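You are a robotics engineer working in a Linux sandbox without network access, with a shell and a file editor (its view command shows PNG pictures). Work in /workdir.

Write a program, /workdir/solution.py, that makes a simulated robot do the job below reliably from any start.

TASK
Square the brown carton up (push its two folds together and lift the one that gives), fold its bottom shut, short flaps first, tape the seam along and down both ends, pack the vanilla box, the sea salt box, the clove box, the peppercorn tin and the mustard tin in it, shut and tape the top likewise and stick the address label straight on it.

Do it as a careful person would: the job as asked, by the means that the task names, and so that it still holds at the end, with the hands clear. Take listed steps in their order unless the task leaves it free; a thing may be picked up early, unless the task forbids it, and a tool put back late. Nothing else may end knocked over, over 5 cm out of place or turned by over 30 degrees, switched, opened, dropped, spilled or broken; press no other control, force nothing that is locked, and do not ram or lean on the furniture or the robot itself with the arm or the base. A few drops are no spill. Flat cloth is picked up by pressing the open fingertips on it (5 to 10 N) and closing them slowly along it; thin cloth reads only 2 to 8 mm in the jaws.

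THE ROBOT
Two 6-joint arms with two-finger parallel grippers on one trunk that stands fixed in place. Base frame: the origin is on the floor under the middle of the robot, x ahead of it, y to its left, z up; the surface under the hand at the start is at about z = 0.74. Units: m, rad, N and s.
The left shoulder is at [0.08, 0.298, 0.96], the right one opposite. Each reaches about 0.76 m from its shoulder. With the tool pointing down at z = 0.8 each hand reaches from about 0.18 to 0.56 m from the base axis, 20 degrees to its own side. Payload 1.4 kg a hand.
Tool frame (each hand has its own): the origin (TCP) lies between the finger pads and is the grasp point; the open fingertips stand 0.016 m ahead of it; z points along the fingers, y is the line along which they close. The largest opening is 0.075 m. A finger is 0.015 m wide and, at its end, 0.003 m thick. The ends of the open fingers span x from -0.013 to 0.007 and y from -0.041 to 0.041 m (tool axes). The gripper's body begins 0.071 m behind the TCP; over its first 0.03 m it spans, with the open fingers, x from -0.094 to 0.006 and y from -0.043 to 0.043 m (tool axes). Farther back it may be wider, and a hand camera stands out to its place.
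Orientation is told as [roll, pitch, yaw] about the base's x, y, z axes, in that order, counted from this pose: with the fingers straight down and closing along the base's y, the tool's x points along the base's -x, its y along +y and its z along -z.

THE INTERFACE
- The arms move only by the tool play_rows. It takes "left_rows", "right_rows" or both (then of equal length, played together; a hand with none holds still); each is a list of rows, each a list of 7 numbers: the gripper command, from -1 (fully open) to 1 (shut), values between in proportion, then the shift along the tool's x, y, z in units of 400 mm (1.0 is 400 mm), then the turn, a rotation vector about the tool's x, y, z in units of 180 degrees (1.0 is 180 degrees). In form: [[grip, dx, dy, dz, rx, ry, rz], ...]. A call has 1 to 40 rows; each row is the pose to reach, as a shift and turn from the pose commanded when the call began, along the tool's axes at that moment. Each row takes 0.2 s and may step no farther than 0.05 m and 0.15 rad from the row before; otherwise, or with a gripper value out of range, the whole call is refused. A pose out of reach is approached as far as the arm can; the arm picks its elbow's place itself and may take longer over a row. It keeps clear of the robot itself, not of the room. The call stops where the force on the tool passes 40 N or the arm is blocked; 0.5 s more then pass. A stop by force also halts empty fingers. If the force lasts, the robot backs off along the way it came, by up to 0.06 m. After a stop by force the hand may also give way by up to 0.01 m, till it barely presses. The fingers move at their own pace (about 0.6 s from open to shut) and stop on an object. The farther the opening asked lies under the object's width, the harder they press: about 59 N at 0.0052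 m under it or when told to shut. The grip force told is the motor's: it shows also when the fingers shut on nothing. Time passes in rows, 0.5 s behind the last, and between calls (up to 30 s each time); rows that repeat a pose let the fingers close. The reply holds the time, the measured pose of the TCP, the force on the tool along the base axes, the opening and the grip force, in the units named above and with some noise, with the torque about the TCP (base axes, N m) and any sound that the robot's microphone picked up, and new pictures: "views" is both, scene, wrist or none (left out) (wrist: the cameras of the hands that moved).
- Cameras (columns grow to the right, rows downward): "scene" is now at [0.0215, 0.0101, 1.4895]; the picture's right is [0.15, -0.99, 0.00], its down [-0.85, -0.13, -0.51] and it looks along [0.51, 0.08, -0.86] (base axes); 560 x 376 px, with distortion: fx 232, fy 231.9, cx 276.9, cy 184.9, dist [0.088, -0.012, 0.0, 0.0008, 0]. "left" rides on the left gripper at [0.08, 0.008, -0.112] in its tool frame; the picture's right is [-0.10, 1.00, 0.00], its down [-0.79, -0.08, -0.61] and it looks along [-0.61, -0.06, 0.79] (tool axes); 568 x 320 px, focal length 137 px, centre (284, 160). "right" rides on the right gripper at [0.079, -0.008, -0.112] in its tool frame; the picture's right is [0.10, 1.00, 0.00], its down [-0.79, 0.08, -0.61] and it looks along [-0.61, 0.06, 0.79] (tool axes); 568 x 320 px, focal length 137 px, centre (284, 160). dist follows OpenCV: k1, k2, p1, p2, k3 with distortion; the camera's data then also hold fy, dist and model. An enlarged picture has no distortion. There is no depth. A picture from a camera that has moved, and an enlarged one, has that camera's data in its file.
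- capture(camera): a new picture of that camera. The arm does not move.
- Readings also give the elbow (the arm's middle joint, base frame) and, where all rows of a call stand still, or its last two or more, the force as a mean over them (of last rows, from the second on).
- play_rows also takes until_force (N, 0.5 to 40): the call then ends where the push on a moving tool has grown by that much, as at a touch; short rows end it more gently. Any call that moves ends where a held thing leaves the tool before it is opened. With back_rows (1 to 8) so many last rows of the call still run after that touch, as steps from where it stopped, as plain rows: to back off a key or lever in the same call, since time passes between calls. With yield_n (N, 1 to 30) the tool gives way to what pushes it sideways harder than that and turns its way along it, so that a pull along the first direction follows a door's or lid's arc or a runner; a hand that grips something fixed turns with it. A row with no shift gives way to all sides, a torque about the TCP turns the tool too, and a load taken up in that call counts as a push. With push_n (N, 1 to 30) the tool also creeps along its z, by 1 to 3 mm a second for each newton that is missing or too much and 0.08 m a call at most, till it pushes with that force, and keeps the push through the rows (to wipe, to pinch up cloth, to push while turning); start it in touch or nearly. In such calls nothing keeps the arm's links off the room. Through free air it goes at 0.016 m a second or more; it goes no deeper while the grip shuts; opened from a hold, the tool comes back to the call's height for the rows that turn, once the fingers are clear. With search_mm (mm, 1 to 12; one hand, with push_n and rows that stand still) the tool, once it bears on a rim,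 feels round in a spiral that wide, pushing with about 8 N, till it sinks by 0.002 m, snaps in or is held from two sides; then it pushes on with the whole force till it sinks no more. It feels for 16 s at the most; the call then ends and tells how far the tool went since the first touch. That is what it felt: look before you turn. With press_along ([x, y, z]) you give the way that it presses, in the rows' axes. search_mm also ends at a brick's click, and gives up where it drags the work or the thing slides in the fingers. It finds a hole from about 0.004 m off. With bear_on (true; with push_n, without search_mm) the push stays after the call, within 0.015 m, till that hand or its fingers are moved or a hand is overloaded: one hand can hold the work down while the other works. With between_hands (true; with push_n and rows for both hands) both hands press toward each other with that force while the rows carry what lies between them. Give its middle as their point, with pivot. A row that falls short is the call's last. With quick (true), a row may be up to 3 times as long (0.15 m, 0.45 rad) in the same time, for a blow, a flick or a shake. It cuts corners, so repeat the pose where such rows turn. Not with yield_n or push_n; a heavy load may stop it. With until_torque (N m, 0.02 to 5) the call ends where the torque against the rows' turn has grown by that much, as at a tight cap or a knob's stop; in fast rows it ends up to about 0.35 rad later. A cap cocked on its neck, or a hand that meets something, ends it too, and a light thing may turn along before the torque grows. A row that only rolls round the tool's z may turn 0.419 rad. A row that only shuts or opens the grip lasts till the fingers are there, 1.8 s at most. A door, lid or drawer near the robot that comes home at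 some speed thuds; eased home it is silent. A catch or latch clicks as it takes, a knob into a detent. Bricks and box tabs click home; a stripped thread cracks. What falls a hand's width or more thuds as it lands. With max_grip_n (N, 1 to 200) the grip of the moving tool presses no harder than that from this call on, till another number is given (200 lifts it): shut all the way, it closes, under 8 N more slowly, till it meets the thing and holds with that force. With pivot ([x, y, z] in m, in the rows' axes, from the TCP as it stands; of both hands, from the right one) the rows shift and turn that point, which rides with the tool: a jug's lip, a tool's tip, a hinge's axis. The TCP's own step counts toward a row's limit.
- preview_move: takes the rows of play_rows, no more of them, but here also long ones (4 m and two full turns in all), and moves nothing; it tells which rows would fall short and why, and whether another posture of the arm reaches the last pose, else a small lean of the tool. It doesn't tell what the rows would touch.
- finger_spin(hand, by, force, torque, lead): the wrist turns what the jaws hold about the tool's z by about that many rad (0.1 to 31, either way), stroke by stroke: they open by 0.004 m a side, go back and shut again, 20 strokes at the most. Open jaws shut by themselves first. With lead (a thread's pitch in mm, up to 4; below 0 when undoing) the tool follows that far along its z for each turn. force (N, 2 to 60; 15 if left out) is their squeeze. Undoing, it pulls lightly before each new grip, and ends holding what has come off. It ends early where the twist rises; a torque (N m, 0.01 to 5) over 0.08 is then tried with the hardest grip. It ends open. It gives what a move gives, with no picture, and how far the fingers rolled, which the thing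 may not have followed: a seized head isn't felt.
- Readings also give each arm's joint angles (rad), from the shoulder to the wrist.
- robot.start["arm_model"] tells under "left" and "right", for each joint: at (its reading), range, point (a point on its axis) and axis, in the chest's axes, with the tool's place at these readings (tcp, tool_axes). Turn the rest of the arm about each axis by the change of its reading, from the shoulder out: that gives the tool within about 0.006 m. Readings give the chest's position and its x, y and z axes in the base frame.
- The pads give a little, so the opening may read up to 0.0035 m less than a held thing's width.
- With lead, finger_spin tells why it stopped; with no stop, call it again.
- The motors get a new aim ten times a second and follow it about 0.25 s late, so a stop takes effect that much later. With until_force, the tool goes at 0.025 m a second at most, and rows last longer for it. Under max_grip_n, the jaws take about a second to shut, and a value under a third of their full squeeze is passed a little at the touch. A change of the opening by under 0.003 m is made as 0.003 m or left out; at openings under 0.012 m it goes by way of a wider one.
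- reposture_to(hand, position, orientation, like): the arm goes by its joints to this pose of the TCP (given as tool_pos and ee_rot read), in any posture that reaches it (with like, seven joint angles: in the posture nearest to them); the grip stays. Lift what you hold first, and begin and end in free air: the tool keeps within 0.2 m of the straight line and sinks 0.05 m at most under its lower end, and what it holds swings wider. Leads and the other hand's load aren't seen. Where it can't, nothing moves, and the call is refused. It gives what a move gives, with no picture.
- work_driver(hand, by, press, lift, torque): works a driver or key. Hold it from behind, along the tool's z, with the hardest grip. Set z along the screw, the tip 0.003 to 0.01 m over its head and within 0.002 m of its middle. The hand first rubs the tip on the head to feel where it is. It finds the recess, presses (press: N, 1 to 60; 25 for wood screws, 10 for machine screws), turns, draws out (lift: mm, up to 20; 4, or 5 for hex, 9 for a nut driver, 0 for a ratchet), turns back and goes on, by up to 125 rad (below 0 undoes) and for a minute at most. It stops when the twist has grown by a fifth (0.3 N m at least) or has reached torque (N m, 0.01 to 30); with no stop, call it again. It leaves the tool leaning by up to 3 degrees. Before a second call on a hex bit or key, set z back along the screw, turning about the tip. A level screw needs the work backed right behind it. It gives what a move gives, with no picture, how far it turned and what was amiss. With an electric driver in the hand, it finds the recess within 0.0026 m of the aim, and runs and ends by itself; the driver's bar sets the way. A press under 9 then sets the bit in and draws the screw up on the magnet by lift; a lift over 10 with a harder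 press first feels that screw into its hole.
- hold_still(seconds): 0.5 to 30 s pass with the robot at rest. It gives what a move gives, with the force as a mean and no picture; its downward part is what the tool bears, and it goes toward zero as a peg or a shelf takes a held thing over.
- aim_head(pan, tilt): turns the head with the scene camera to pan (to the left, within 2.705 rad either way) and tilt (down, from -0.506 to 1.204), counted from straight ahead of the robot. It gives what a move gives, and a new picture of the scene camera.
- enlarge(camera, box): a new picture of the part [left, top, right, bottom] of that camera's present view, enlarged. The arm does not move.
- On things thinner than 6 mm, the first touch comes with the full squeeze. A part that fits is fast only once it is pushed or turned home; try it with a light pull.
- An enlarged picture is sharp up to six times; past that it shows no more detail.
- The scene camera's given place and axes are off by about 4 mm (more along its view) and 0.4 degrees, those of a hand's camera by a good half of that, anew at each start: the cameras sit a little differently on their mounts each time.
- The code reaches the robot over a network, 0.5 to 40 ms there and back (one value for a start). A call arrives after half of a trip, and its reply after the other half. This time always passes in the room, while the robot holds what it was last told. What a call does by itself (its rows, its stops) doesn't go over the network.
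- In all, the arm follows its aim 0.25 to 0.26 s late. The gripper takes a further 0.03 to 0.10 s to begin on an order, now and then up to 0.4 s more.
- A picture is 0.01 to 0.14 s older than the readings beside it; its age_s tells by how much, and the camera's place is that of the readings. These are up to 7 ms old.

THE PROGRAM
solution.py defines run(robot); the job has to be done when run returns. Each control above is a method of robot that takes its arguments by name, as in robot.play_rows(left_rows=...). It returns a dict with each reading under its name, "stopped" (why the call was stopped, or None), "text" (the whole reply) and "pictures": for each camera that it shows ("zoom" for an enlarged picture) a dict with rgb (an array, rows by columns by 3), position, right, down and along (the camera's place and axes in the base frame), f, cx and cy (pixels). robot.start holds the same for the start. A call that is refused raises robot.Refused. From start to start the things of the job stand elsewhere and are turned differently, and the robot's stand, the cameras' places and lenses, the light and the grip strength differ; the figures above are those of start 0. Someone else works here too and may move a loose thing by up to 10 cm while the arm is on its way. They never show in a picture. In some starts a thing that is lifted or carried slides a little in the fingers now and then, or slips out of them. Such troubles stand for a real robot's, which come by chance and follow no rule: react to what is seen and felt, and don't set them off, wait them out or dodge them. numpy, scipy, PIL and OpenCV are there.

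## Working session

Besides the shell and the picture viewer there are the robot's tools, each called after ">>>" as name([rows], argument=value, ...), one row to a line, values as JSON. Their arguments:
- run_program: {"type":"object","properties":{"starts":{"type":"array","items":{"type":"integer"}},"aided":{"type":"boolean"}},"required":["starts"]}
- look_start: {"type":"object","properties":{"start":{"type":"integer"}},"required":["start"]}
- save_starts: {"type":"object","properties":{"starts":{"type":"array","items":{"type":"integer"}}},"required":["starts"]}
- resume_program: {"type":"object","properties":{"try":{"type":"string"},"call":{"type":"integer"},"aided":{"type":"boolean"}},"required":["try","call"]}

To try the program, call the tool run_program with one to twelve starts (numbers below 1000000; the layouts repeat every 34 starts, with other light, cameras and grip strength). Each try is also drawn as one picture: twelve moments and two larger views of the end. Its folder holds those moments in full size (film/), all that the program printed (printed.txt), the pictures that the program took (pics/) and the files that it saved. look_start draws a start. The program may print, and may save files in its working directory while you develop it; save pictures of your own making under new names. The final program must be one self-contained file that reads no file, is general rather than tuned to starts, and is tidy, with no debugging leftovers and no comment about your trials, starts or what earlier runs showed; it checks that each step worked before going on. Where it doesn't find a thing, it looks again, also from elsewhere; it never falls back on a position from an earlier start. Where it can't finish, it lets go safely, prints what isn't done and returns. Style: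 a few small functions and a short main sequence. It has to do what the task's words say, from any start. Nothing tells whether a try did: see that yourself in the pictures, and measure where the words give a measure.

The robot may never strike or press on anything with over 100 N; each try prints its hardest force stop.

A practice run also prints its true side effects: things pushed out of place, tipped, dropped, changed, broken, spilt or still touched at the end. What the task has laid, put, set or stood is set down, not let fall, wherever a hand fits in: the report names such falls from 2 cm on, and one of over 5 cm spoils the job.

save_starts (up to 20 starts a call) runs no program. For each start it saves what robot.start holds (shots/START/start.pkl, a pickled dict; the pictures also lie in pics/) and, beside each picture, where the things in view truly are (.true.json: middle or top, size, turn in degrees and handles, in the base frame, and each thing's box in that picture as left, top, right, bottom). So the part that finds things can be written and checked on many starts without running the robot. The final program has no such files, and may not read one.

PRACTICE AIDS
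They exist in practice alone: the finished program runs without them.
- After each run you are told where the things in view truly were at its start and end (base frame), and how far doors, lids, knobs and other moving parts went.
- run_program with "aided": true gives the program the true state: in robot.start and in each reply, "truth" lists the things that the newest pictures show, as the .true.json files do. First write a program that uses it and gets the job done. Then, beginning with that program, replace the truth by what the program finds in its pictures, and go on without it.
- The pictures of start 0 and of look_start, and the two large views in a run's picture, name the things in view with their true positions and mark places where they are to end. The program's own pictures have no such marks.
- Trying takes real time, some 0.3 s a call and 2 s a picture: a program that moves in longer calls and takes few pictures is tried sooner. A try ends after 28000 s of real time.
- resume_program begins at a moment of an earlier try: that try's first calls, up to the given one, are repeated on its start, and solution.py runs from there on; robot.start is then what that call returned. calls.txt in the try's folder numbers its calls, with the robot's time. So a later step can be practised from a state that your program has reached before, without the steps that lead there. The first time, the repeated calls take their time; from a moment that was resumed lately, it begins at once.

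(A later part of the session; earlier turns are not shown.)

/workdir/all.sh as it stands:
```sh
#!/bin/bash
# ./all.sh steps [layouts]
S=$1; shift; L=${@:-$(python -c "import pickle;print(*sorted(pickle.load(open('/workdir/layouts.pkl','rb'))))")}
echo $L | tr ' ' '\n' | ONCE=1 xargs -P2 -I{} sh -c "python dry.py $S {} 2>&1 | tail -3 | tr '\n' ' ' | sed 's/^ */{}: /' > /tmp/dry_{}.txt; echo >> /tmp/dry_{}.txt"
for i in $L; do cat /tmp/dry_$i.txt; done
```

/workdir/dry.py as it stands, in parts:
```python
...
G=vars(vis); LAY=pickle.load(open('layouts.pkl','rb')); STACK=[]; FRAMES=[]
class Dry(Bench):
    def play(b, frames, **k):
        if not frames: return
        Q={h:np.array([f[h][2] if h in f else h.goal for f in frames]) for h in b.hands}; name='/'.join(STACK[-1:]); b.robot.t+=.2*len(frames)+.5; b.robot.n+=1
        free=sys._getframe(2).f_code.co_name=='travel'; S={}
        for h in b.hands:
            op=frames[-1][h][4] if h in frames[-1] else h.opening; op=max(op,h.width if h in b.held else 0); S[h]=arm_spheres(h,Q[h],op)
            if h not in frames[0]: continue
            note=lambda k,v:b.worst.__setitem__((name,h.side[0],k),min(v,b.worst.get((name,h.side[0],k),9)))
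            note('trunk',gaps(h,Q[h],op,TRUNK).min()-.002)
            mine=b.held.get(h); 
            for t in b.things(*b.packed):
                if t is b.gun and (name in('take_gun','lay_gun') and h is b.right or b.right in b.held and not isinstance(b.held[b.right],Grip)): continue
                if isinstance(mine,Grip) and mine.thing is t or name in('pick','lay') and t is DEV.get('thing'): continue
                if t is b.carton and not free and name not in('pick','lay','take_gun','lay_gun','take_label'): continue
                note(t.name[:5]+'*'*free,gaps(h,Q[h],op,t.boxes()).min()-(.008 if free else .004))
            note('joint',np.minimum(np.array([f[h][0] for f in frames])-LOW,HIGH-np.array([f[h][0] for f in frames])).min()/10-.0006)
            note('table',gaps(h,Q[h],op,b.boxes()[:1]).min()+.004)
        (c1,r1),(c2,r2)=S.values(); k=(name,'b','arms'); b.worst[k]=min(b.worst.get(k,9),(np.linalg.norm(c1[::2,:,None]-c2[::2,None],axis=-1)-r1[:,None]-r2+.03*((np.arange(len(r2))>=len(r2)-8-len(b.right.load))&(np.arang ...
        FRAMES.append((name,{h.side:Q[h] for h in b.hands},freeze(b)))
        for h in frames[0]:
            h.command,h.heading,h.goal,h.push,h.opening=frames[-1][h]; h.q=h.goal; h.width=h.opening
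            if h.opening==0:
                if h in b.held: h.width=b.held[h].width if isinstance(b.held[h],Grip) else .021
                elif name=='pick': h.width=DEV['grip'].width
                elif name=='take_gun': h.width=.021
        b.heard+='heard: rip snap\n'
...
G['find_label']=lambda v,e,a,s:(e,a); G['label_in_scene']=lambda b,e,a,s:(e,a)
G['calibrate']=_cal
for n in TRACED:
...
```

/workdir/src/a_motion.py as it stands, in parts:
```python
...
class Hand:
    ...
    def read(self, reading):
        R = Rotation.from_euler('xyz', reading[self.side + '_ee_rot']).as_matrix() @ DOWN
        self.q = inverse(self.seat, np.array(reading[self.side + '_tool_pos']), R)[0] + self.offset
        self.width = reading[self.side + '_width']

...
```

```bash
cd /workdir && cat src/i_flaps.py src/j_tape.py
```

```text
# ---------------------------------------------------------------- the flaps

FAR, LEFT, NEAR, RIGHT = range(4)


def short_wall(hand):
    return LEFT if hand.sign > 0 else RIGHT


def flap_angle(carton, wall, point):
    """How far a high flap is bent in if a point lies on its outer face."""
    hinge, inward = carton.flap(wall, 0, 0.003, 0)
    return wrap(np.arctan2((point - hinge) @ inward, (point - hinge)[2]) / DEG - 60) + 60


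def fold_short_flaps(bench, depth, seconds):
    """Bend both short flaps well past level and hold them there, so that they spring back to about level."""
    carton, routes = bench.carton, {}
    if carton.braced():
        steer(bench, bench.site)
    else:
        roll_over(bench, True)
    F = carton.frame()[1]
    for hand in bench.hands:
        hand.tip, wall, points = vec(0, 0, 0.016), short_wall(hand), []
        first = min(carton.high[wall], 70)
        for angle, off in [(first, 0.025), *[(angle, 0.004) for angle in np.linspace(first, depth, 20)]]:
            place, inward = carton.flap(wall, angle, off, 0.058)
            lean = np.interp(angle, [-30, 10, 90, 130, 150], [58, 45, 40, 32, 27])
            points.append(way(place, F @ attitude(-90 * hand.sign, lean), push=inward * np.clip(angle / 35, 0, 3.5)))
        routes[hand] = suited(hand, points, 0.03, fixtures(bench), (-10, 0, 10), (0, 5))
    bench.approach({hand: dict(route[0], opening=0.03) for hand, route in routes.items()})
    bench.move({hand: route[1:-2] for hand, route in routes.items()}, 0.08)
    bench.track({hand: route[-2:] + route[-1:] for hand, route in routes.items()}, 3.0)
    bent = min(flap_angle(carton, short_wall(hand), hand.pose()[0]) for hand in routes)
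    bench.wait(seconds)
    bench.move({hand: [way(point['p'], point['R'], push=np.zeros(3)) for point in route[:8:-2]] + [way(carton.at(0, 0.07 * hand.sign, 0.15))]
                for hand, route in routes.items()}, 0.1)
    carton.high[[LEFT, RIGHT]] = 0.63 * bent - 4
    if bent < depth - 20:
        raise Failed('the short flaps did not go in')


def spread_short_flaps(bench):
    """Bend the short flaps outward, to let the hand in."""
    carton, routes = steer(bench, bench.site), {}
    for hand in bench.hands:
        hand.tip, wall = vec(0, 0, 0.016), short_wall(hand)
        inside, axes = carton.flap(wall, carton.high[wall], -0.028)[0], carton.frame()[1] @ attitude(0, 25)
        points = [way(inside + 0.035 * Z, axes), way(inside, axes)]
        for angle in np.linspace(carton.high[wall], -62, 9):
            place, inward = carton.flap(wall, angle, -0.006)
            points.append(way(place, axes, push=inward * np.clip(angle / 15, -3, 0)))
        routes[hand] = suited(hand, points, SHUT, fixtures(bench) + [beyond(hand, carton.place[1])], range(-30, 31, 15), (-10, 0, 10))
    bench.approach({hand: dict(route[0], opening=SHUT) for hand, route in routes.items()})
    bench.move({hand: route[1:] for hand, route in routes.items()}, 0.06)
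    bench.wait(10)
    bench.move({hand: [way(point['p'], push=np.zeros(3)) for point in route[:2:-1] + route[:1]] for hand, route in routes.items()}, 0.1)
    carton.high[[LEFT, RIGHT]] = -32
    if bench.see_carton(flaps=12).high[[LEFT, RIGHT]].max() > -15:
        raise Failed('the short flaps did not stay spread')


def see_long_flaps(bench):
    """Look how far the long flaps are bent in, whatever was last done to them."""
    _, left, _, right = bench.carton.high
    doubts = [vec(far, left, near, right) for far, near in ((0, 0), (15, 0), (15, 15), (54, 0), (54, 25), (54, 54))]
    return bench.see_carton(flaps=8, doubts=doubts).high[[FAR, NEAR]]


def long_flap_route(bench, hand):
    """Waypoints on which a hand folds its long flap: one in front of it, then one every 8.5 degrees from 5 to 90.
    It pushes level while the carton stands on its flaps, and well downward once it stands on its bottom."""
    carton, points, firm = bench.carton, [], bench.carton.low.min() > 60
    hand.tip, wall = FINGERTIP, FAR if hand is bench.left else NEAR
    opening = SHUT if wall == FAR else OPEN
    for i, angle in enumerate([min(carton.high[wall], 0), *np.linspace(5, 90, 11)]):
        off = 0.03 if i == 0 else np.interp(angle, [0, 45, 90], [0.008, 0.004, 0.002]) if wall == FAR else 0.003
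        place, inward = carton.flap(wall, angle, off, np.interp(angle, [0, 30, 90], [0.062, 0.064, 0.056]) - 0.005 * (firm and wall == NEAR))
        push = 1.1 * carton.flap(wall, min(angle + 25, 90), 0)[1] if firm else inward * vec(1, 1, min(1, angle / 60))
        if wall == FAR:
            axes = attitude(-87, 59 + firm * np.interp(angle, [50, 90], [13, 0]))
        else:
            axes = carton.frame()[1] @ attitude(0, np.interp(angle, [10, 55], [48, 60]))
        points.append(way(place, axes, push=np.clip(angle / 4, 0, 5) * push, opening=opening))
    return suited(hand, points, opening, fixtures(bench), range(-12, 13, 6) if wall == FAR else [0], range(-10, 11, 5))


def pressed_shut(bench, hand, force):
    """Press a long flap down, and feel that it lies level."""
    bench.move({hand: way(push=-force * Z)})
    if hand.pose()[0][2] > bench.carton.at(0, 0, HEIGHT / 2 + 0.016)[2] or hand.lag() > 0.03:
        raise Failed('a long flap did not close')
    bench.carton.high[FAR if hand is bench.left else NEAR] = 54


def fold_together(bench, routes):
    """Fold both long flaps at once, which does not push the carton sideways."""
    bench.approach({hand: route[0] for hand, route in routes.items()})
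    bench.track({hand: route[1:] for hand, route in routes.items()}, give_up=0.03)
    bench.move({hand: way(push=-6.5 * Z) for hand in routes})


def cover_short_flaps(bench, routes):
    """Fold the far flap halfway while the open right hand keeps the short flaps down.
    That hand goes down nearly upright to pass the near flap's edge, and then leans back from the left one."""
    (left, right), carton = bench.hands, bench.carton
    over = lambda z, lean, force=0, x=-0.032: way(carton.at(x, 0, 0.05 + z), carton.frame()[1] @ attitude(0, lean), push=-force * Z)
    plug = suited(right, [over(0.06, 14), over(0.018, 14), over(-0.012, 14, 5), over(-0.012, 14, 5), over(-0.012, 27, 5),
                          over(0.02, 27), over(0.04, 27), over(0.1, 27, x=-0.05)], OPEN, fixtures(bench), leans=(0, 3, 6))
    bench.approach({right: dict(plug[0], opening=OPEN), left: routes[left][0]})
    bench.move({right: plug[1]}, 0.06)
    bench.track({right: plug[2:5]}, 6.0, np.diag([0, 0, 1.0]))
    if right.pose()[0][2] > plug[4]['p'][2] + 0.011:
        raise Failed('the short flaps do not go down')
    bench.track({left: routes[left][1:8]}, give_up=0.03)
    bench.move({left: way(left.pose()[0], push=carton.frame()[1] @ vec(-2.5, 0, -5))})
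    bench.move({right: plug[5:] + [way(carton.at(-0.11, 0, 0.16), routes[right][0]['R']), routes[right][0]]}, 0.09)
    bench.settle(right)


def fold_in_turn(bench, routes):
    """Fold the far flap, and then the near one while the left hand holds the carton down."""
    (left, right), covered = bench.hands, bench.carton.high[FAR] > 40
    if covered:
        bench.approach({hand: route[0] for hand, route in routes.items()})
    else:
        cover_short_flaps(bench, routes)
    bench.track({left: routes[left][1 if covered else 8:]}, give_up=0.03)
    pressed_shut(bench, left, 11)
    bench.track({right: routes[right][1:]}, give_up=0.03)


def fold_long_flaps(bench):
    """Fold both long flaps over the short ones, and hold them till their creases have set."""
    carton = steer(bench, bench.slant)
    routes = {hand: long_flap_route(bench, hand) for hand in bench.hands[::-1]}
    try:
        (fold_in_turn if carton.low.min() > 60 else fold_together)(bench, routes)
        for hand in routes:
            pressed_shut(bench, hand, 6.5)
        bench.wait(30)
    finally:
        bench.move({hand: [way(hand.pose()[0], push=np.zeros(3))] + [way(point['p']) for point in route[-2:5:-2] if point['p'][2] > hand.pose()[0][2]]
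                    + [way(carton.at(0.07 * hand.sign, 0, 0.15))] for hand, route in routes.items()}, 0.1)
        angles = see_long_flaps(bench)
    if angles.min() < 35:
        raise Failed('the long flaps sprang open')


def shut_flaps(bench, depth, seconds):
    """Fold the short flaps, unless the long ones already stand over them, and then the long ones."""
    if bench.carton.high[[FAR, NEAR]].max() < 10:
        fold_short_flaps(bench, depth, seconds)
    fold_long_flaps(bench)


# ---------------------------------------------------------------- the tape

GUN_MASS, GUN_CENTRE, ROLLER = 0.5, vec(0.02, -0.005, 0.029), vec(0.1415, -0.0505, 0.029)
GUN_SPHERES = np.array([[*vec(0.035, 0.009, 0.029) + rz(a) @ (0.03 * X), 0.028] for a in range(0, 360, 60)] + [[0.1, -0.035, 0.029, 0.028]]
                       + [[0.1415, -0.0505, z, 0.013] for z in (0.013, 0.045)] + [[u, -0.0173, 0.029, 0.016] for u in (-0.14, -0.11, -0.03)])
TAPING = vec(-0.052, -0.0173, 0.025), attitude(0, 8, 180)


def carrying(lean):
    return vec(-0.07, -0.0173, 0.025), attitude(0, lean)


def hold_gun(hand, hold, point=np.zeros(3), lifted=False):
    """Let a point of the gun be the hand's tip; hold is the tool's place and axes in the gun's frame."""
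    place, axes = hold
    hand.tip, hand.centre, hand.mass = (point - place) @ axes, (GUN_CENTRE - place) @ axes, GUN_MASS * lifted
    hand.load = np.column_stack([(GUN_SPHERES[:, :3] - place) @ axes, GUN_SPHERES[:, 3]])[:len(GUN_SPHERES) * lifted]


def rate_gun(bench, hold, places, lift):
    hold_gun(bench.right, hold)
    origins = (places * vec(1, 1, 0) + TABLE * Z)[:, None] + np.outer((0, lift), Z)
    return rate(bench.right, origins, (rz(places[:, 2]) @ hold[1])[:, None], 0.06, bench.boxes(bench.gun, bench.carton, *bench.items))


def choose_gun_rest(bench):
    """Choose where the gun is laid between the grip that fetches it and the one that tapes with it."""
    places = grid(np.arange(0.3, 0.53, 0.02), np.arange(-0.58, -0.27, 0.02), range(40, 101, 10))
    centres = (places * vec(1, 1, 0) + TABLE * Z)[:, None] + GUN_SPHERES[:, :3] @ np.swapaxes(rz(places[:, 2]), 1, 2)
    room = np.min([distance(centres, box) - GUN_SPHERES[:, 3] for box in bench.label.boxes() + [site_zone(bench)]], (0, 2))
    score = rate_gun(bench, TAPING, places, 0.12) + np.minimum(rate_gun(bench, carrying(26), places, 0.07), 2)
    score += 150 * np.minimum(room - 0.025, 0) + 150 * np.minimum(bench.inside(centres[:, :7]).min(1) - 0.025, 0)
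    bench.gun_rest = places[(score - 3 * np.linalg.norm((places - bench.gun.place)[:, :2], axis=1)).argmax()]


def roller(carton, y, z, tilt, along=0.0, up=0.0):
    """A waypoint for the gun's roller, from the middle of the seam, with the gun tilted back and pushing along the seam and up."""
    F = carton.frame()[1]
    return way(carton.at(0, y, 0.054 + z), F @ rx(-tilt) @ ry(90) @ rx(180) @ TAPING[1], push=F @ vec(0, along, up))


def choose_slant(bench):
    """Choose where the carton stands for the long flaps and the tape, so that the gun gets down both of its ends."""
    places = bench.site * vec(1, 1, 0) + grid(np.arange(-0.01, 0.08, 0.015), np.arange(-0.045, 0.03, 0.015), range(59, 75, 3))
    stations = (-0.135, -0.05, 3), (-0.135, 0.06, 8), (-0.02, 0.012, 0), (0.102, 0.012, 25), (0.13, 0, 55), (0.1205, -0.052, 55), (0.15, -0.04, 30)
    hold_gun(bench.right, TAPING, ROLLER, True)
    score = np.zeros(len(places))
    for low in (0.0, 90.0):
        paths = [[roller(bench.carton.but(place=place, standing=True, low=np.full(4, low)), *station) for station in stations] for place in places]
        score += rate(bench.right, *(np.array([[point[k] for point in path] for path in paths]) for k in 'pR'), 0.022, bench.boxes(bench.gun, bench.carton, *bench.items))
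    hold_gun(bench.right, TAPING)
    score += 100 * np.minimum(bench.inside(places) - 0.125, 0) - (((places - vec(0.465, 0, 65)) / vec(0.07, 0.07, 12)) ** 2).sum(1)
    bench.slant = places[score.argmax()]


def take_gun(bench, hold, lift):
    """Grip the gun by its handle and lift it."""
    hand, gun = bench.right, bench.gun
    hold_gun(hand, hold)
    bench.approach({hand: way(gun.at(0, 0, 0.07), gun.frame()[1] @ hold[1], opening=0.06)})
    if not bench.sight(hand, gun):
        raise Failed('the tape gun is not where it was')
    bench.move({hand: [way(gun.at(0, 0, 0.04), gun.frame()[1] @ hold[1]), way(gun.at(0, 0, 0))]}, 0.08)
    if hand.lag() < 0.014:
        bench.move({hand: way(opening=SHUT, rows=5)}, max_grip_n=200)
    if abs(hand.width - 0.021) > 0.005:
        bench.move({hand: [way(opening=0.06, rows=3), way(gun.at(0, 0, 0.07))]}, 0.1)
        raise Failed('the hand did not get the tape gun')
    hold_gun(hand, hold, lifted=True)
    bench.held[hand], bench.gun_home = hold, gun.place if bench.gun_home is None else bench.gun_home
    bench.move({hand: way(gun.at(0, 0, lift))}, 0.08)


def lay_gun(bench, place, lift):
    """Lay the gun down at a place."""
    hand, gun, hold = bench.right, bench.gun, bench.held[bench.right]
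    origin, R = gun.frame(place)
    hold_gun(hand, hold, lifted=True)
    bench.travel(hand, way(origin + lift * Z, R @ hold[1]), bench.boxes(gun), 0.12)
    bench.settle(hand)
    bench.move({hand: way(origin + 0.006 * Z)}, 0.08)
    hold_gun(hand, hold)
    gun.place = place
    del bench.held[hand]
    bench.move({hand: [way(origin, rows=3), way(opening=0.06, rows=4), way(origin + 0.08 * Z)]}, 0.1)


def carry_gun(bench, gun, place):
    """Move the gun to another place on the table, and see that it lies there."""
    for _ in range(3):
        if (np.abs(wrap(gun.place - place)) < vec(0.015, 0.015, 8)).all():
            return
        hold = carrying(max(range(10, 51, 8), key=lambda lean: rate_gun(bench, carrying(lean), np.array([gun.place, place]), 0.07).min() - lean / 60))
        take_gun(bench, hold, 0.07)
        lay_gun(bench, place, 0.07)
        if not bench.sight(bench.right, gun):
            raise Failed('the tape gun does not lie where it was put')


def hold_flaps(bench, x, y, axes, opening, force):
    """Press on the long flaps with the left hand."""
    hand, carton = bench.left, bench.carton
    hand.tip = vec(0, 0, 0.016)
    above, down = suited(hand, [way(carton.at(x, y, z), axes) for z in (0.12 if x == 0 else 0.08, 0.056)], opening, fixtures(bench), (-10, 0, 10), (-5, 0, 5, 10)[:4 if x else 2])
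    bench.approach({hand: dict(above, opening=opening)})
    bench.move({hand: [dict(down, push=-0.6 * force * Z * (x == 0)), way(push=-force * Z)]}, 0.05)
    if hand.pose()[0][2] > down['p'][2] + 0.012:
        raise Failed('the long flaps do not stay down')


def lift_off(bench, hand):
    bench.move({hand: [way(hand.pose()[0], push=np.zeros(3)), way(hand.pose()[0] + 0.04 * Z)]}, 0.06)


def bracing(bench, along, force):
    """A waypoint for the left hand where it is, pushing along the seam and down."""
    return way(push=bench.carton.frame()[1] @ vec(0, along, -force))


def start_strip(bench, gun):
    """Press the tape's end to the far end wall, and roll it up that wall and along half of the seam."""
    (left, right), carton, at = bench.hands, bench.carton, lambda *station: roller(bench.carton, *station)
    if right not in bench.held:
        carry_gun(bench, gun, bench.gun_rest)
        take_gun(bench, TAPING, 0.12)
    hold_gun(right, TAPING, ROLLER, True)
    bench.travel(right, at(-0.135, 0.06, 8), bench.boxes(gun), 0.12)
    bench.move({right: [at(-0.14, 0.03, 3), way(rows=2)]}, 0.06)
    bench.settle(right)
    bench.move({right: [at(-0.137, -0.048, 3), at(-0.1205, -0.048, 3)]}, 0.04)
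    bench.move({right: [at(-0.1205, -0.048, 3, 8.5), way(rows=3), at(-0.1205, -0.006, 3, 8.5)], left: bracing(bench, -4, 16)}, 0.04)
    slid = (right.pose()[0] - right.pose(right.goal)[0]) @ carton.frame()[1] @ Y
    carton.place = carton.place + rz(carton.place[2]) @ Y * max(slid - 0.01, 0)
    bench.heard = ''
    bench.move({right: [at(-0.1205, 0, 3, 2), at(-0.115, 0.02, 3), at(-0.095, 0.02, 0), at(-0.095, 0.012, 0, 0, -7), at(-0.02, 0.012, 0, 0, -7)],
                left: bracing(bench, 0, 12)}, 0.04)
    if 'rip' not in bench.sounds():
        bench.move({right: at(-0.02, 0.05, 0)}, 0.05)
        raise Failed('the tape did not stick')


def finish_strip(bench):
    """Roll the tape along the rest of the seam and down the near end wall, and cut it by tilting the gun."""
    (left, right), at = bench.hands, lambda *station: roller(bench.carton, *station)
    bench.move({right: [at(0.05, 0.012, 5, 0, -7), at(0.102, 0.012, 25, 0, -7), at(0.105, 0.012, 25), at(0.128, 0.012, 45), at(0.131, -0.02, 55)]}, 0.04)
    if right.lag() > 0.008:
        bench.move({right: at(0.131, -0.02, 55)})
        bench.settle(right)
    bench.move({right: [at(0.1205, -0.02, 55), at(0.1205, -0.02, 55, -8)], left: [way(), bracing(bench, 4.5, 18)]}, 0.03)
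    bench.heard = ''
    bench.move({right: at(0.1205, -0.052, 55, -8)}, 0.04)
    for tilt in (45, 38, 30, 22, 14):
        if 'snap' not in bench.sounds():
            bench.move({right: at(0.1205, -0.052, tilt, -8)}, 0.03)
    bench.move({right: [way(push=np.zeros(3)), at(0.15, -0.04, 30)], left: bracing(bench, 0, 10)}, 0.04)
    bench.move({right: [at(0.15, 0.05, 20), at(-0.1, 0.08, 10)]}, 0.1)
    if 'snap' not in bench.sounds():
        raise Failed('the tape was not cut')


def taped(bench):
    """Whether the tape's deeper colour shows all along the seam and well down the near end."""
    carton = bench.carton
    view, top = bench.close_up(carton), HEIGHT / 2 + BOARD
    line = [(y, top) for y in np.linspace(-0.09, 0.095, 12)] + [(LENGTH / 2 + BOARD, top - down) for down in (0.018, 0.026, 0.034)]
    depth = cv2.cvtColor(cv2.GaussianBlur(view.rgb, (0, 0), 1.5), cv2.COLOR_RGB2HSV)[..., 1]
    across = view.sample(depth, view.project(np.array([[carton.at(x, y, z) for x in (-0.055, 0.055, -0.008, 0.008)] for y, z in line])))
    return (across[:, 2:].max(1) - across[:, :2].min(1) > 0.13).all()


def tape_seam(bench):
    """Tape the seam between the long flaps, and down both ends."""
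    left = bench.left
    insist(bench, carry_gun, bench.gun, bench.gun_rest)
    see_long_flaps(bench)
    carton = steer(bench, bench.slant)
    hold_flaps(bench, 0, 0.06, carton.frame()[1] @ attitude(-90, 37), 0.05, 12)
    carton.high[:] = 90
    insist(bench, start_strip, bench.gun, keep=True)
    bench.move({left: [way(push=np.zeros(3)), way(carton.at(0, 0.08, 0.084))]}, 0.05)
    hold_flaps(bench, 0.053, 0.03, attitude(-92, 68), 0.02, 14)
    finish_strip(bench)
    lay_gun(bench, bench.gun_rest, 0.12)
    lift_off(bench, left)
    bench.see_carton(flaps=0.01)
    if not taped(bench):
        raise Failed('the tape does not cover the seam')
```

```bash
cd /workdir && cat src/e_bench.py src/l_main.py src/z_dev.py
```

```text
# ---------------------------------------------------------------- the robot at its bench

DECK = [prism(block(vec(0, 0, 0.7), np.eye(3), (0.34, 0.9, 0.39)))]


class Bench(Body):
    """The robot with its cameras, and what it knows of the table."""

    def __init__(self, robot):
        super().__init__(robot)
        self.carton, self.items, self.gun, self.label, self.leaflet = Carton(), items(), tape_gun(), label_on_feeder(), leaflet()
        self.errors = {camera: np.zeros(6) for camera in ('scene', 'left', 'right')}
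        self.eyes = {h.side: View(robot.start['pictures'][h.side]).carried(h.told(h.q), (np.zeros(3), np.eye(3))) for h in self.hands}
        self.scene, self.cast, self.packed, self.held = None, 1.0, [], {}
        self.low, self.high = vec(0.19, -0.8), vec(0.9, 0.8)
        self.site = self.slant = self.gun_home = self.gun_rest = None

    def things(self, *but):
        return [t for t in (self.leaflet, self.carton, self.gun, self.label, *self.items) if t.place is not None and t not in but]

    def boxes(self, *but):
        """The table and what is on it, as obstacles."""
        return [upright(0.6, 0, (1.2, 2, 0.1), TABLE - 0.104)] + [box for thing in self.things(*but) for box in thing.boxes()]

    def inside(self, points):
        """How far points lie inside the edges of the table."""
        return np.minimum(points[..., :2] - self.low, self.high - points[..., :2]).min(-1)

    def travel(self, hand, point, boxes=None, speed=0.25):
        """Bring a hand through free air to a waypoint."""
        target, margin = (point['q'], 0) if 'q' in point else hand.solve(point['p'], point['R'])
        if margin < -0.01:
            raise Failed('the %s hand cannot reach %s' % (hand.side, point['p'].round(3)))
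        opening = point.get('opening', hand.opening)
        boxes = (self.boxes() if boxes is None else boxes) + arm_boxes(self.hands[hand is self.left]) + TRUNK
        for last in (False, True):
            path = route(hand, target, boxes, max(opening, hand.opening))
            try:
                return self.move({hand: [way(q=q, opening=opening, push=np.zeros(3)) for q in path]}, speed)
            except Stopped:
                if last or len(hand.load):
                    raise

    def approach(self, points, boxes=None):
        """Bring hands to waypoints, one after the other, and exactly there."""
        for hand, point in points.items():
            self.travel(hand, point, boxes)
        self.settle(*points)

    def park(self, *hands, wide=False):
        """Take hands to their own sides, out of the view of the carton or, if wide, of the whole table."""
        for hand in hands or self.hands:
            hand.tip = np.zeros(3)
            place = vec(0.25, 0.45 * hand.sign, 1.1) if wide else vec(0.32, 0.31 * hand.sign, 1.04)
            if np.linalg.norm(hand.pose(hand.goal)[0] - place) > 0.02:
                self.travel(hand, way(place, attitude(hand.sign * (30 if wide else -15), 45)))

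    def unhidden(self, view):
        """A view without what the robot itself hides."""
        for hand in self.hands:
            centres, radii = arm_spheres(hand, hand.q, hand.width)
            apart = np.linalg.norm(centres - view.place, axis=1) > radii + 0.06
            apart[len(radii) - len(hand.load):] = False
            view = view.behind(centres[apart], radii[apart] + 0.006)
        return view.without(DECK)

    def zoom(self, points):
        """An enlarged scene picture that holds these points."""
        pixels, size = self.scene.moved(self.errors['scene']).project(points.reshape(-1, 3)), vec(*self.scene.free.shape[::-1])
        low, high = np.nanmin(pixels, 0), np.nanmax(pixels, 0)
        half = size * np.clip(((high - low) / size).max(), 1 / 6, 1) / 2
        middle = np.clip((low + high) / 2, half, size - half)
        reply = self.robot.enlarge(camera='scene', box=np.concatenate([middle - half, middle + half]).round().astype(int).tolist())
        return self.unhidden(View(reply['pictures']['zoom'], self.cast).moved(self.errors['scene']))

    def close_up(self, thing, margin=0.04):
        """An enlarged scene picture of a thing alone."""
        corners = np.vstack([solid.reshape(-1, 3) for solid in thing.outline()])
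        return self.alone(self.zoom(corners[:, None] + margin * grid((-1, 1), (-1, 1), [0])), thing)

    def glance(self, hand):
        """A picture from a hand's camera."""
        view = View(self.robot.capture(camera=hand.side)['pictures'][hand.side], self.cast)
        return self.unhidden(view.carried(hand.told(hand.q), forward(hand.base, hand.q)[:2]).moved(self.errors[hand.side]))

    def alone(self, view, thing):
        """A view without the other things."""
        return view.without([solid for other in self.things(thing, *self.packed) for solid in other.outline()], 1)

    def views(self, side):
        """Views of the table: its half on one side, the other half, all of it, and what the hands see."""
        self.park(*[hand for hand in self.hands if not hand.push.any() and not len(hand.load)], wide=True)
        for xs, ys in [((0.2, 0.78), (-0.17, 0.62)), ((0.22, 0.85), (-0.68, -0.02))][::side] + [((0.18, 0.95), (-0.7, 0.7))]:
            yield self.zoom(grid(xs, ys, [0.76]))
        for hand in self.hands[::side]:
            if not hand.push.any() and not len(hand.load):
                self.travel(hand, way(vec(0.42, 0.28 * hand.sign, 1.04), attitude(0, 50)))
                view = self.glance(hand)
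                self.park(hand, wide=True)
                yield view

    def seek(self, things, side):
        """Look over the table for some things, beginning on one side (1 is left), till each is found."""
        sure = {thing: 0.0 for thing in things}
        for count, view in enumerate(self.views(side)):
            for thing in things:
                place, quality = thing.find(self.alone(view, thing), self.low, self.high) if sure[thing] < 0.55 else (None, 0)
                if quality > max(sure[thing], thing.least):
                    thing.place, sure[thing] = place, quality
            if min(sure.values()) > (0 if count else 0.55):
                return
        raise Lost('cannot find the ' + ' and the '.join(thing.name for thing in things if not sure[thing]))

    def sight(self, hand, thing):
        """Place a thing exactly with a hand's camera, and tell whether it is where it was thought to be."""
        view = self.alone(self.glance(hand), thing)
        image = thing.image(view, thing.place)
        place, met = thing.fit(view, image, thing.place)
        there = (met > 0.4 or met > 0.15 and view.contrast(image, thing.solids(place)) > 0.45) and np.linalg.norm(place[:2] - thing.place[:2]) < 0.02
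        if there:
            thing.place = place
        return there

    @staticmethod
    def measure_carton(view, carton, shear, flaps):
        """Fit a carton to a view, with its shear and high flaps free by so many degrees; gives it and how well it fits."""
        shaped = lambda n: carton.but(place=n[:3], shear=n[3], low=n[4:8], high=n[8:])
        model = lambda n: [(view, shaped(n).solids())]
        guess = np.concatenate([carton.place, [carton.shear], carton.low, carton.high])
        spread = np.concatenate([(0.02, 0.02, 10, shear), np.where((carton.low > 60) | (carton.shear > 170), 0.01, 2.5), np.full(4, flaps)])
        rough, _ = match(model, [carton.image(view, carton.place)], guess, spread, (0.03, 0.025, 0.02, 0.012, 0.008))
        numbers, met = match(model, [np.sqrt(np.maximum(warmth(view), 0.01))], guess, spread, (0.005, 0.004, 0.004), rough)
        return shaped(numbers), met[0]

    def see_carton(self, shear=None, flaps=4.0, doubts=()):
        """Take the hands away and look where the carton is and how it is bent; doubts are other angles that its high flaps may have."""
        def look():
            view = self.close_up(carton)
            fits = [self.measure_carton(view, carton.but(high=high), shear or (1.5 if carton.braced() else 8), flaps) for high in (carton.high, *doubts)]
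            return max(fits, key=lambda fit: fit[1] + 0.04 * (fit is fits[0]))

        self.park()
        carton = self.carton
        measured, met = look()
        if met < 0.6:
            carton.yaws = carton.place[2] + np.arange(-48, 49, 6)
            self.seek([carton], 1)
            measured, met = look()
        if met < 0.55:
            raise Failed('the carton does not look as it should')
        carton.place, carton.shear, carton.high = measured.place, measured.shear, measured.high
        return carton


# ---------------------------------------------------------------- the job

def let_go(bench, keep=False):
    """Stop pushing and set down what is held; if keep, the left hand and the gun stay as they are."""
    for hand, held in list(bench.held.items()):
        bench.move({hand: way(opening=SHUT, rows=6)})
        if hand.width < 0.008:
            if isinstance(held, Grip) and bench.carton.standing and distance(hand.pose()[0] * vec(1, 1, 0), upright(*bench.carton.place[:2], (WIDTH, LENGTH, 0))) < 0.001:
                bench.packed.append(held.thing)
            hand.load, hand.mass = np.zeros((0, 4)), 0.0
            del bench.held[hand]
        elif isinstance(held, Grip):
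            boxes = bench.boxes(held.thing)
            points = held.setting(*free_spots(bench, hand, held.thing, [site_zone(bench)]), boxes, hand.base)[1]
            bench.approach({hand: points[0]}, boxes)
            lay(bench, held, points[1], held.width + 0.02, points[:1])
        elif not keep:
            lay_gun(bench, bench.gun_rest if held is TAPING else bench.gun.place, 0.08)
    hands = [hand for hand in bench.hands[keep:] if hand not in bench.held]
    if hands:
        bench.move({hand: way(hand.pose()[0] + 0.008 * vec(1, hand.sign, 1), push=np.zeros(3)) for hand in hands})
        bench.park(*hands)


def insist(bench, step, *details, keep=False):
    """Do a step; where it goes wrong, let go, look for the thing that it is about, and try again."""
    for attempt in range(5):
        try:
            if attempt:
                let_go(bench, keep)
                if details and isinstance(details[0], Thing) and details[0] not in bench.packed and bench.right not in bench.held:
                    bench.seek(details[:1], 1 if details[0] in bench.items else -1)
            return step(bench, *details)
        except Failed as trouble:
            if attempt == 4:
                raise
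            print('Trying again:', trouble)


def prepare(bench):
    insist(bench, survey)
    insist(bench, calibrate, np.random.default_rng(0))
    choose_site(bench)
    choose_slant(bench)
    choose_gun_rest(bench)
    make_room(bench, squaring_zone(bench))


def square_carton(bench):
    insist(bench, square_up, itertools.cycle((18, 22, 25)))
    insist(bench, roll_over, True)


def shut_bottom(bench):
    insist(bench, shut_flaps, 150, 60)


def tape_carton(bench):
    insist(bench, tape_seam)


def pack_goods(bench):
    insist(bench, steer, bench.site)
    insist(bench, roll_over, False)
    insist(bench, roll_over, True)
    insist(bench, spread_short_flaps)
    for thing in bench.items:
        insist(bench, pack, thing)


def shut_top(bench):
    insist(bench, shut_flaps, 132, 30)


def put_gun_back(bench):
    insist(bench, carry_gun, bench.gun, bench.gun_home)


def label_carton(bench):
    insist(bench, steer, choose_labelling_place(bench))
    stick_label(bench, insist(bench, fetch_label, bench.label, iter((0, 0.003, -0.003, 0.006, 0))))


STEPS = [('looking over the table', prepare), ('squaring the carton', square_carton), ('shutting its bottom', shut_bottom),
         ('taping its bottom', tape_carton), ('packing it', pack_goods), ('shutting its top', shut_top), ('taping its top', tape_carton),
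         ('putting the tape gun back', put_gun_back), ('sticking the label on', label_carton)]


def run(robot):
    bench, steps = Bench(robot), list(STEPS)
    try:
        while steps:
            steps[0][1](bench)
            steps.pop(0)
    except (Failed, robot.Refused) as trouble:
        print('Stopped: %s. Not done: %s.' % (trouble, ', '.join(name for name, _ in steps)))
    try:
        let_go(bench)
    except (Failed, robot.Refused) as trouble:
        print('The hands are not clear: %s.' % trouble)


# ---------------------------------------------------------------- dev only
import pickle, os, sys, json, time, glob, traceback
np.set_printoptions(precision=3, suppress=True, linewidth=250)
V = vec
SIDES = ('front', 'left', 'back', 'right')
class Spy:
    def __init__(s, robot):
        s._r = robot; s.start = robot.start; s.Refused = robot.Refused; s.n = 0; s.truth = {}; s.fresh = set(); s.t = 0; s.eat(robot.start)
    def eat(s, r):
        if r.get('truth') is not None:
            s.truth.update({t['name']: t for t in r['truth']}); s.fresh = {t['name'] for t in r['truth']}
        if 'clock' in r: s.t = r['clock']; s.last = r
    def __getattr__(s, name):
        f = getattr(s._r, name)
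        def g(**kw):
            r = f(**kw); s.n += 1; s.eat(r); text = r.get('text', '')
            open('replies.txt', 'a').write('#%d %s %s\n' % (s.n, name, text[:1800].replace('\n', ' | ')))
            if r.get('stopped'): log('STOP', r['stopped'][:150], loud=True)
            for l in text.split('\n'):
                if 'out of reach' in l: log('REACH', l[:120], loud=True)
                if l.startswith('heard'): log(l[:100], loud=('rip' not in l and 'snap' not in l))
            return r
        return g
DEV = dict(b=None, depth=0, cpu=time.process_time())
def log(*a, loud=False):
    s = DEV['b'].robot; line = '#%d %.0fs ' % (s.n, s.t) + ' '.join(str(x) for x in a)
    open('log.txt', 'a').write(' ' * DEV['depth'] + line + '\n')
    if loud: _print(line)
_print = print
def print(*a): log(*a, loud=True)
def true_carton(spy):
    g = lambda n: spy.truth.get(n) if n in spy.fresh else None
    c = lambda n: g('brown carton ' + n)
    lw = next((f(c(n)['now']) for n, f in (('left wall', float), ('right wall', float), ('back wall', lambda a: 180 - a)) if c(n)), 90.)
    low, high = ([c('%s %s flap' % (s, e))['now'] if c('%s %s flap' % (s, e)) else np.nan for s in SIDES] for e in ('bottom', 'top'))
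    P = carton_panels(np.zeros(3), np.eye(3), 180 - lw, np.nan_to_num(low), np.nan_to_num(high)); A, B = [], []
    for i, s in enumerate(SIDES):
        for k, t in enumerate((c(s + ' wall') if i else g('brown carton'), c(s + ' bottom flap'), c(s + ' top flap'))):
            if t: A.append(P[3*i + k][:3]); B.append(t['centre'])
    if len(A) < 3: return None
    A, B = np.array(A), np.array(B); R = Rotation.align_vectors(B - B.mean(0), A - A.mean(0))[0].as_matrix()
    return B.mean(0) - R @ A.mean(0), R, lw, np.array(low), np.array(high)
def tr(b):
    c = true_carton(b.robot)
    if c is None: return ''
    f = lambda a: ','.join('?' if np.isnan(x) else '%.0f' % x for x in a); k = np.abs(c[1][2]).argmax()
    return 'TRUE%s y%.1f up%s%s tilt%.0f sh%.1f bot %s top %s' % (c[0], wrap(np.degrees(np.arctan2(-c[1][0, 0], c[1][1, 0])) - 30, 180) + 30, '+-'[int(c[1][2, k] < 0)], 'xyz'[k], np.degrees(np.arccos(min(1, abs(c[1][2, k])))), 180 - c[2], f(c[3]), f(c[4]))
def true_place(b, thing):
    T = b.robot.truth
    if thing is b.carton:
        c = true_carton(b.robot)
        return None if c is None else V(*c[0][:2], np.degrees(np.arctan2(-c[1][0, 0], c[1][1, 0])))
    t = T.get({'tape gun': 'red tape gun', 'leaflet': 'none'}.get(thing.name, thing.name))
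    return t and V(*t['centre'][:2], t.get('yaw', 0) + 90 * (thing is b.label))
def err(b, thing):
    t = true_place(b, thing)
    if t is None or thing.place is None: return '%s %s' % (thing.name[:4], thing.place)
    d = thing.place - t
    return '%s(%.0f,%.0f,%.0f)' % (thing.name[:4], 1e3 * d[0], 1e3 * d[1], 0 if getattr(thing, 'round', 0) else wrap(d[2], 180))
def pack_view(v):
    d = dict(vars(v)); d['rgb'] = cv2.imencode('.png', np.clip(d['rgb'] * 200 + .5, 0, 255).astype('u1'))[1]; d['free'] = cv2.imencode('.png', d['free'].astype('u1'))[1]; return d
def unpack_view(d):
    v = object.__new__(View); vars(v).update(d); v.rgb = cv2.imdecode(d['rgb'], -1).astype('f4') / 200; v.free = cv2.imdecode(d['free'], -1).astype('f4'); return v
def freeze(b):
    things = (b.leaflet, b.gun, b.label, *b.items)
    held = {h.side: ('grip', g.thing.name, g.side, g.axes, g.place) if isinstance(g, Grip) else ('taping',) if g is TAPING else ('gun', g) for h, g in b.held.items()}
    own = {k: v for k, v in vars(b).items() if k not in ('robot', 'left', 'right', 'hands', 'carton', 'items', 'gun', 'label', 'leaflet', 'eyes', 'scene', 'packed', 'held')}
    return pickle.dumps(dict(hands=[vars(h) for h in b.hands], carton={k: v for k, v in vars(b.carton).items() if not callable(v)}, places=[t.place for t in things],
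        packed=[t.name for t in b.packed], own=own, held=held, truth=b.robot.truth, fresh=b.robot.fresh, n=b.robot.n))
def thaw(robot, folder, call, cls=None):
    s = pickle.loads([x for x in records(folder, 'states') if x[0] == call][-1][2]) if not isinstance(call, bytes) else pickle.loads(call)
    fixed = next(records(folder, 'fixed')); b = object.__new__(cls or Bench); vars(b).update(s['own'])
    b.robot = robot; robot.n, robot.truth, robot.fresh = s['n'], s['truth'], s['fresh']
    b.left, b.right = b.hands = object.__new__(Hand), object.__new__(Hand)
    for h, d in zip(b.hands, s['hands']): vars(h).update(d)
    b.carton, b.items, b.gun, b.label, b.leaflet = Carton(), items(), tape_gun(), label_on_feeder(), leaflet(); vars(b.carton).update(s['carton'])
    for t, p in zip((b.leaflet, b.gun, b.label, *b.items), s['places']): t.place = p
    by = {t.name: t for t in b.items}; b.packed = [by[n] for n in s['packed']]; b.held = {}
    for side, g in s['held'].items():
        h = getattr(b, side)
        if g[0] == 'grip': x = b.held[h] = Grip(h, by[g[1]], g[2], 0); x.axes, x.place = g[3:]
        else: b.held[h] = TAPING if g[0] == 'taping' else g[1]
    b.eyes = {k: unpack_view(v) for k, v in fixed['eyes'].items()}; b.scene = unpack_view(fixed['scene']); return b
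def keep(name, x): pickle.dump(x, open(name + '.pkl', 'ab'))
def records(folder, name):
    f = open(folder + '/' + name + '.pkl', 'rb')
    while f.peek(1): yield pickle.load(f)
def keep_fixed(b): keep('fixed', dict(eyes={k: pack_view(v) for k, v in b.eyes.items()}, scene=pack_view(b.scene)))
def brief(x): return x.name if isinstance(x, Thing) else x.side if isinstance(x, Hand) else x.thing.name + '/' + x.hand.side if isinstance(x, Grip) else str(x) if isinstance(x, (int, float, bool)) or isinstance(x, np.ndarray) and x.size == 3 else '.'
def hands_text(b): return ' '.join('%s%s e%s w%.0f' % (h.side[0].upper(), h.pose()[0], ((h.pose()[0] - h.pose(h.goal)[0]) * 1e3).round().astype(int), h.width * 1e3) for h in b.hands)
def trace(name):
    f = globals()[name]
    def g(b, *a, **k):
        keep('states', (b.robot.n, name, freeze(b))); log(name, *[brief(x) for x in a]); DEV['depth'] += 1
        try: return f(b, *a, **k)
        except Failed as e: log('FAILED', name, e); raise
        finally: log('end', name, tr(b)); DEV['depth'] -= 1
    g.__name__ = name; globals()[name] = g
TRACED = '''survey calibrate make_room shift pick lay pack slide lay_out square_up open_tube lift_to_site roll_over spin steer fold_short_flaps spread_short_flaps fold_together fold_in_turn cover_short_flaps tape_carton
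fold_long_flaps take_gun lay_gun carry_gun hold_flaps start_strip finish_strip tape_seam take_label fetch_label stick_label shut_flaps let_go prepare square_carton shut_bottom pack_goods shut_top put_gun_back label_carton'''.split()
for _n in TRACED:
    if _n in globals(): trace(_n)
STEPS[:] = [(n, globals()[f.__name__]) for n, f in STEPS]
def spy_on(cls, name, after):
    f = getattr(cls, name)
    def g(b, *a, **k):
        r = f(b, *a, **k); after(b, r, *a, **k); return r
    setattr(cls, name, g)
def _measured(r, view, c0, *a):
    b = DEV['b']; c, met = r[:2]; log('carton', c.place, 'sh%.1f' % c.shear, 'high', c.high.round(), 'met%.2f' % met, err(b, b.carton) if 0 else '', tr(b))
    keep('cartons', (b.robot.n, pack_view(view), {k: v for k, v in vars(c0).items() if not callable(v)}, a, true_carton(b.robot)))
def _view(kind): return lambda b, r, *a, **k: keep('views', (b.robot.n, kind, pack_view(r), freeze(b)))
def _fit(t, r, view, image, guess): DEV['fit'] = r
def _played(b, r, frames, **k):
    open('moves.txt', 'a').write('#%d %.0fs %d rows %s %s %s\n' % (b.robot.n, b.robot.t, len(frames), hands_text(b), ' '.join('F%s' % np.round(b.robot.last[h.side + '_wrist_force']).astype(int) for h in b.hands), tr(b)))
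if 'DRY' not in globals():
    _mc = Bench.measure_carton
    def _mc2(*a):
        r = _mc(*a); _measured(r, *a); return r
    Bench.measure_carton = staticmethod(_mc2)
    spy_on(Bench, 'zoom', _view('zoom')); spy_on(Bench, 'glance', _view('glance')); spy_on(Thing, 'fit', _fit); spy_on(Bench, 'play', _played)
    spy_on(Bench, 'sight', lambda b, r, h, t: log('sight', r, err(b, t), 'met%.2f' % DEV['fit'][1]))
    spy_on(Bench, 'seek', lambda b, r, things, side: log('seek', *[err(b, t) for t in things]))
    _calibrate = calibrate
    def calibrate(b, *a):
        keep_fixed(b); _calibrate(b, *a); log('calibrated', *[err(b, t) for t in b.things(b.leaflet)], *[(h.offset / DEG).round(1) for h in b.hands], loud=LOUD > 1)
    _find_label = find_label
    def find_label(view, end, axes, spread):
        r = _find_label(view, end, axes, spread); t = DEV['b'].robot.truth.get('address label')
        log('find_label', r and ((r[0] - end) @ axes * 1e3, rotvec(axes.T @ r[1]) / DEG, r[0] + r[1][:, 0] * .047), t and (t['centre'], t.get('yaw'), t.get('tilt'))); return r
    _in_fingers = in_fingers
    def in_fingers(b, grip):
        g = _in_fingers(b, grip); t = b.robot.truth.get(grip.thing.name)
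        mid = lambda g: (lambda p, R: p + R[:, 2] * g.thing.size[2] / 2)(*g.frame(*g.hand.pose()))
        log('in_fingers', g is not grip, 'moved', (mid(g) - mid(grip)) * 1e3, 'true', t and (t['centre'] - mid(grip)) * 1e3); return g
LOUD, RESUME, UNTIL = 1, None, None
_run = run
def run(robot):
    spy = Spy(robot)
    try:
        if RESUME:
            folder, call, then = RESUME(robot); b = DEV['b'] = thaw(spy, glob.glob('/workdir/runs/' + folder + '*')[0], call); keep_fixed(b); then(b); return
        init = Bench.__init__
        def hook(b, r): DEV['b'] = b; b.robot = r; init(b, r)
        Bench.__init__ = hook
        if UNTIL: STEPS[:] = UNTIL(STEPS)
        _run(spy)
    except Exception:
        _print(traceback.format_exc()[-900:])
    finally:
        keep('states', (spy.n, 'end', freeze(DEV['b']))); log('END cpu %.0f' % (time.process_time() - DEV['cpu']), tr(DEV['b']), loud=True)
```

```bash
cd /workdir && python - <<'E'
s=open('dry.py').read()
old="+.03*((np.arange(len(r2))>=len(r2)-8-len(b.right.load))&(np.arange(len(r2))<len(r2)-8))"
assert old in s
s=s.replace(old,"+.03*(np.arange(len(r2))>=len(r2)-len(b.right.load))")
s=s.replace("G['calibrate']=_cal","G['calibrate']=_cal; G['taped']=lambda b:True")
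open('dry.py','w').write(s)
E
time ./all.sh 9 0 5 9 13 22 24 29 31 2>&1 | cut -c1-420
```

```text
0: 0 ok t1075 cpu94 site [0.42  0.005] [ 0.485  0.005 65.   ] [ 0.44 -0.44 40.  ] shift7 slide1 spin6 | lay:l:carto-7 lift_to_site:r:addre*-11 lift_to_site:r:addre-5 take_gun:r:addre-1 lay_gun:r:addre-1 take_label:r:addre-5 stick_label:b:arms-7 
5: 5 ok t1043 cpu93 site [0.42 0.04] [ 0.485  0.01  65.   ] [ 0.5  -0.44 50.  ] shift3 slide2 spin6 | lay:l:carto-6 take_label:r:addre-5 stick_label:b:arms-8 
9: 9 ok t1047 cpu95 site [0.425 0.   ] [ 0.49  0.   65.  ] [ 0.48 -0.5  40.  ] shift5 slide1 spin6 | lay:l:carto-7 take_label:r:addre-5 stick_label:b:arms-9 
13: 13 ok t1005 cpu77 site [0.425 0.   ] [ 0.49  0.   65.  ] [ 0.48 -0.48 40.  ] shift3 slide1 spin6 | lay:l:carto-7 take_gun:r:addre-4 lay_gun:r:addre-4 take_label:r:addre-5 stick_label:b:arms-9 
22: 22 ok t1005 cpu98 site [0.4  0.05] [ 0.465  0.005 65.   ] [ 0.52 -0.4  50.  ] shift4 slide1 spin6 | lay:l:carto-6 finish_strip:r:trunk-1 cover_short_flaps:b:arms-6 take_label:r:addre-5 stick_label:b:arms-5 
24: 24 ok t1030 cpu81 site [0.45  0.025] [ 0.485  0.01  65.   ] [ 0.52 -0.38 60.  ] shift2 slide1 spin7 | lay:l:carto-7 take_label:r:addre-5 
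29: 29 ok t995 cpu79 site [0.425 0.   ] [ 0.49  0.   65.  ] [ 0.5  -0.48 40.  ] shift1 slide1 spin6 | lay:l:carto-7 take_label:r:addre-5 stick_label:b:arms-9 
31: 31 ok t1041 cpu101 site [0.39 0.05] [ 0.455  0.005 65.   ] [ 0.52 -0.4  50.  ] shift5 slide1 spin6 | lay:l:carto-6 finish_strip:r:trunk-1 cover_short_flaps:b:arms-6 take_label:r:addre-5 stick_label:b:arms-10 
real	6m12.725s
user	11m43.140s
sys	0m11.100s
```

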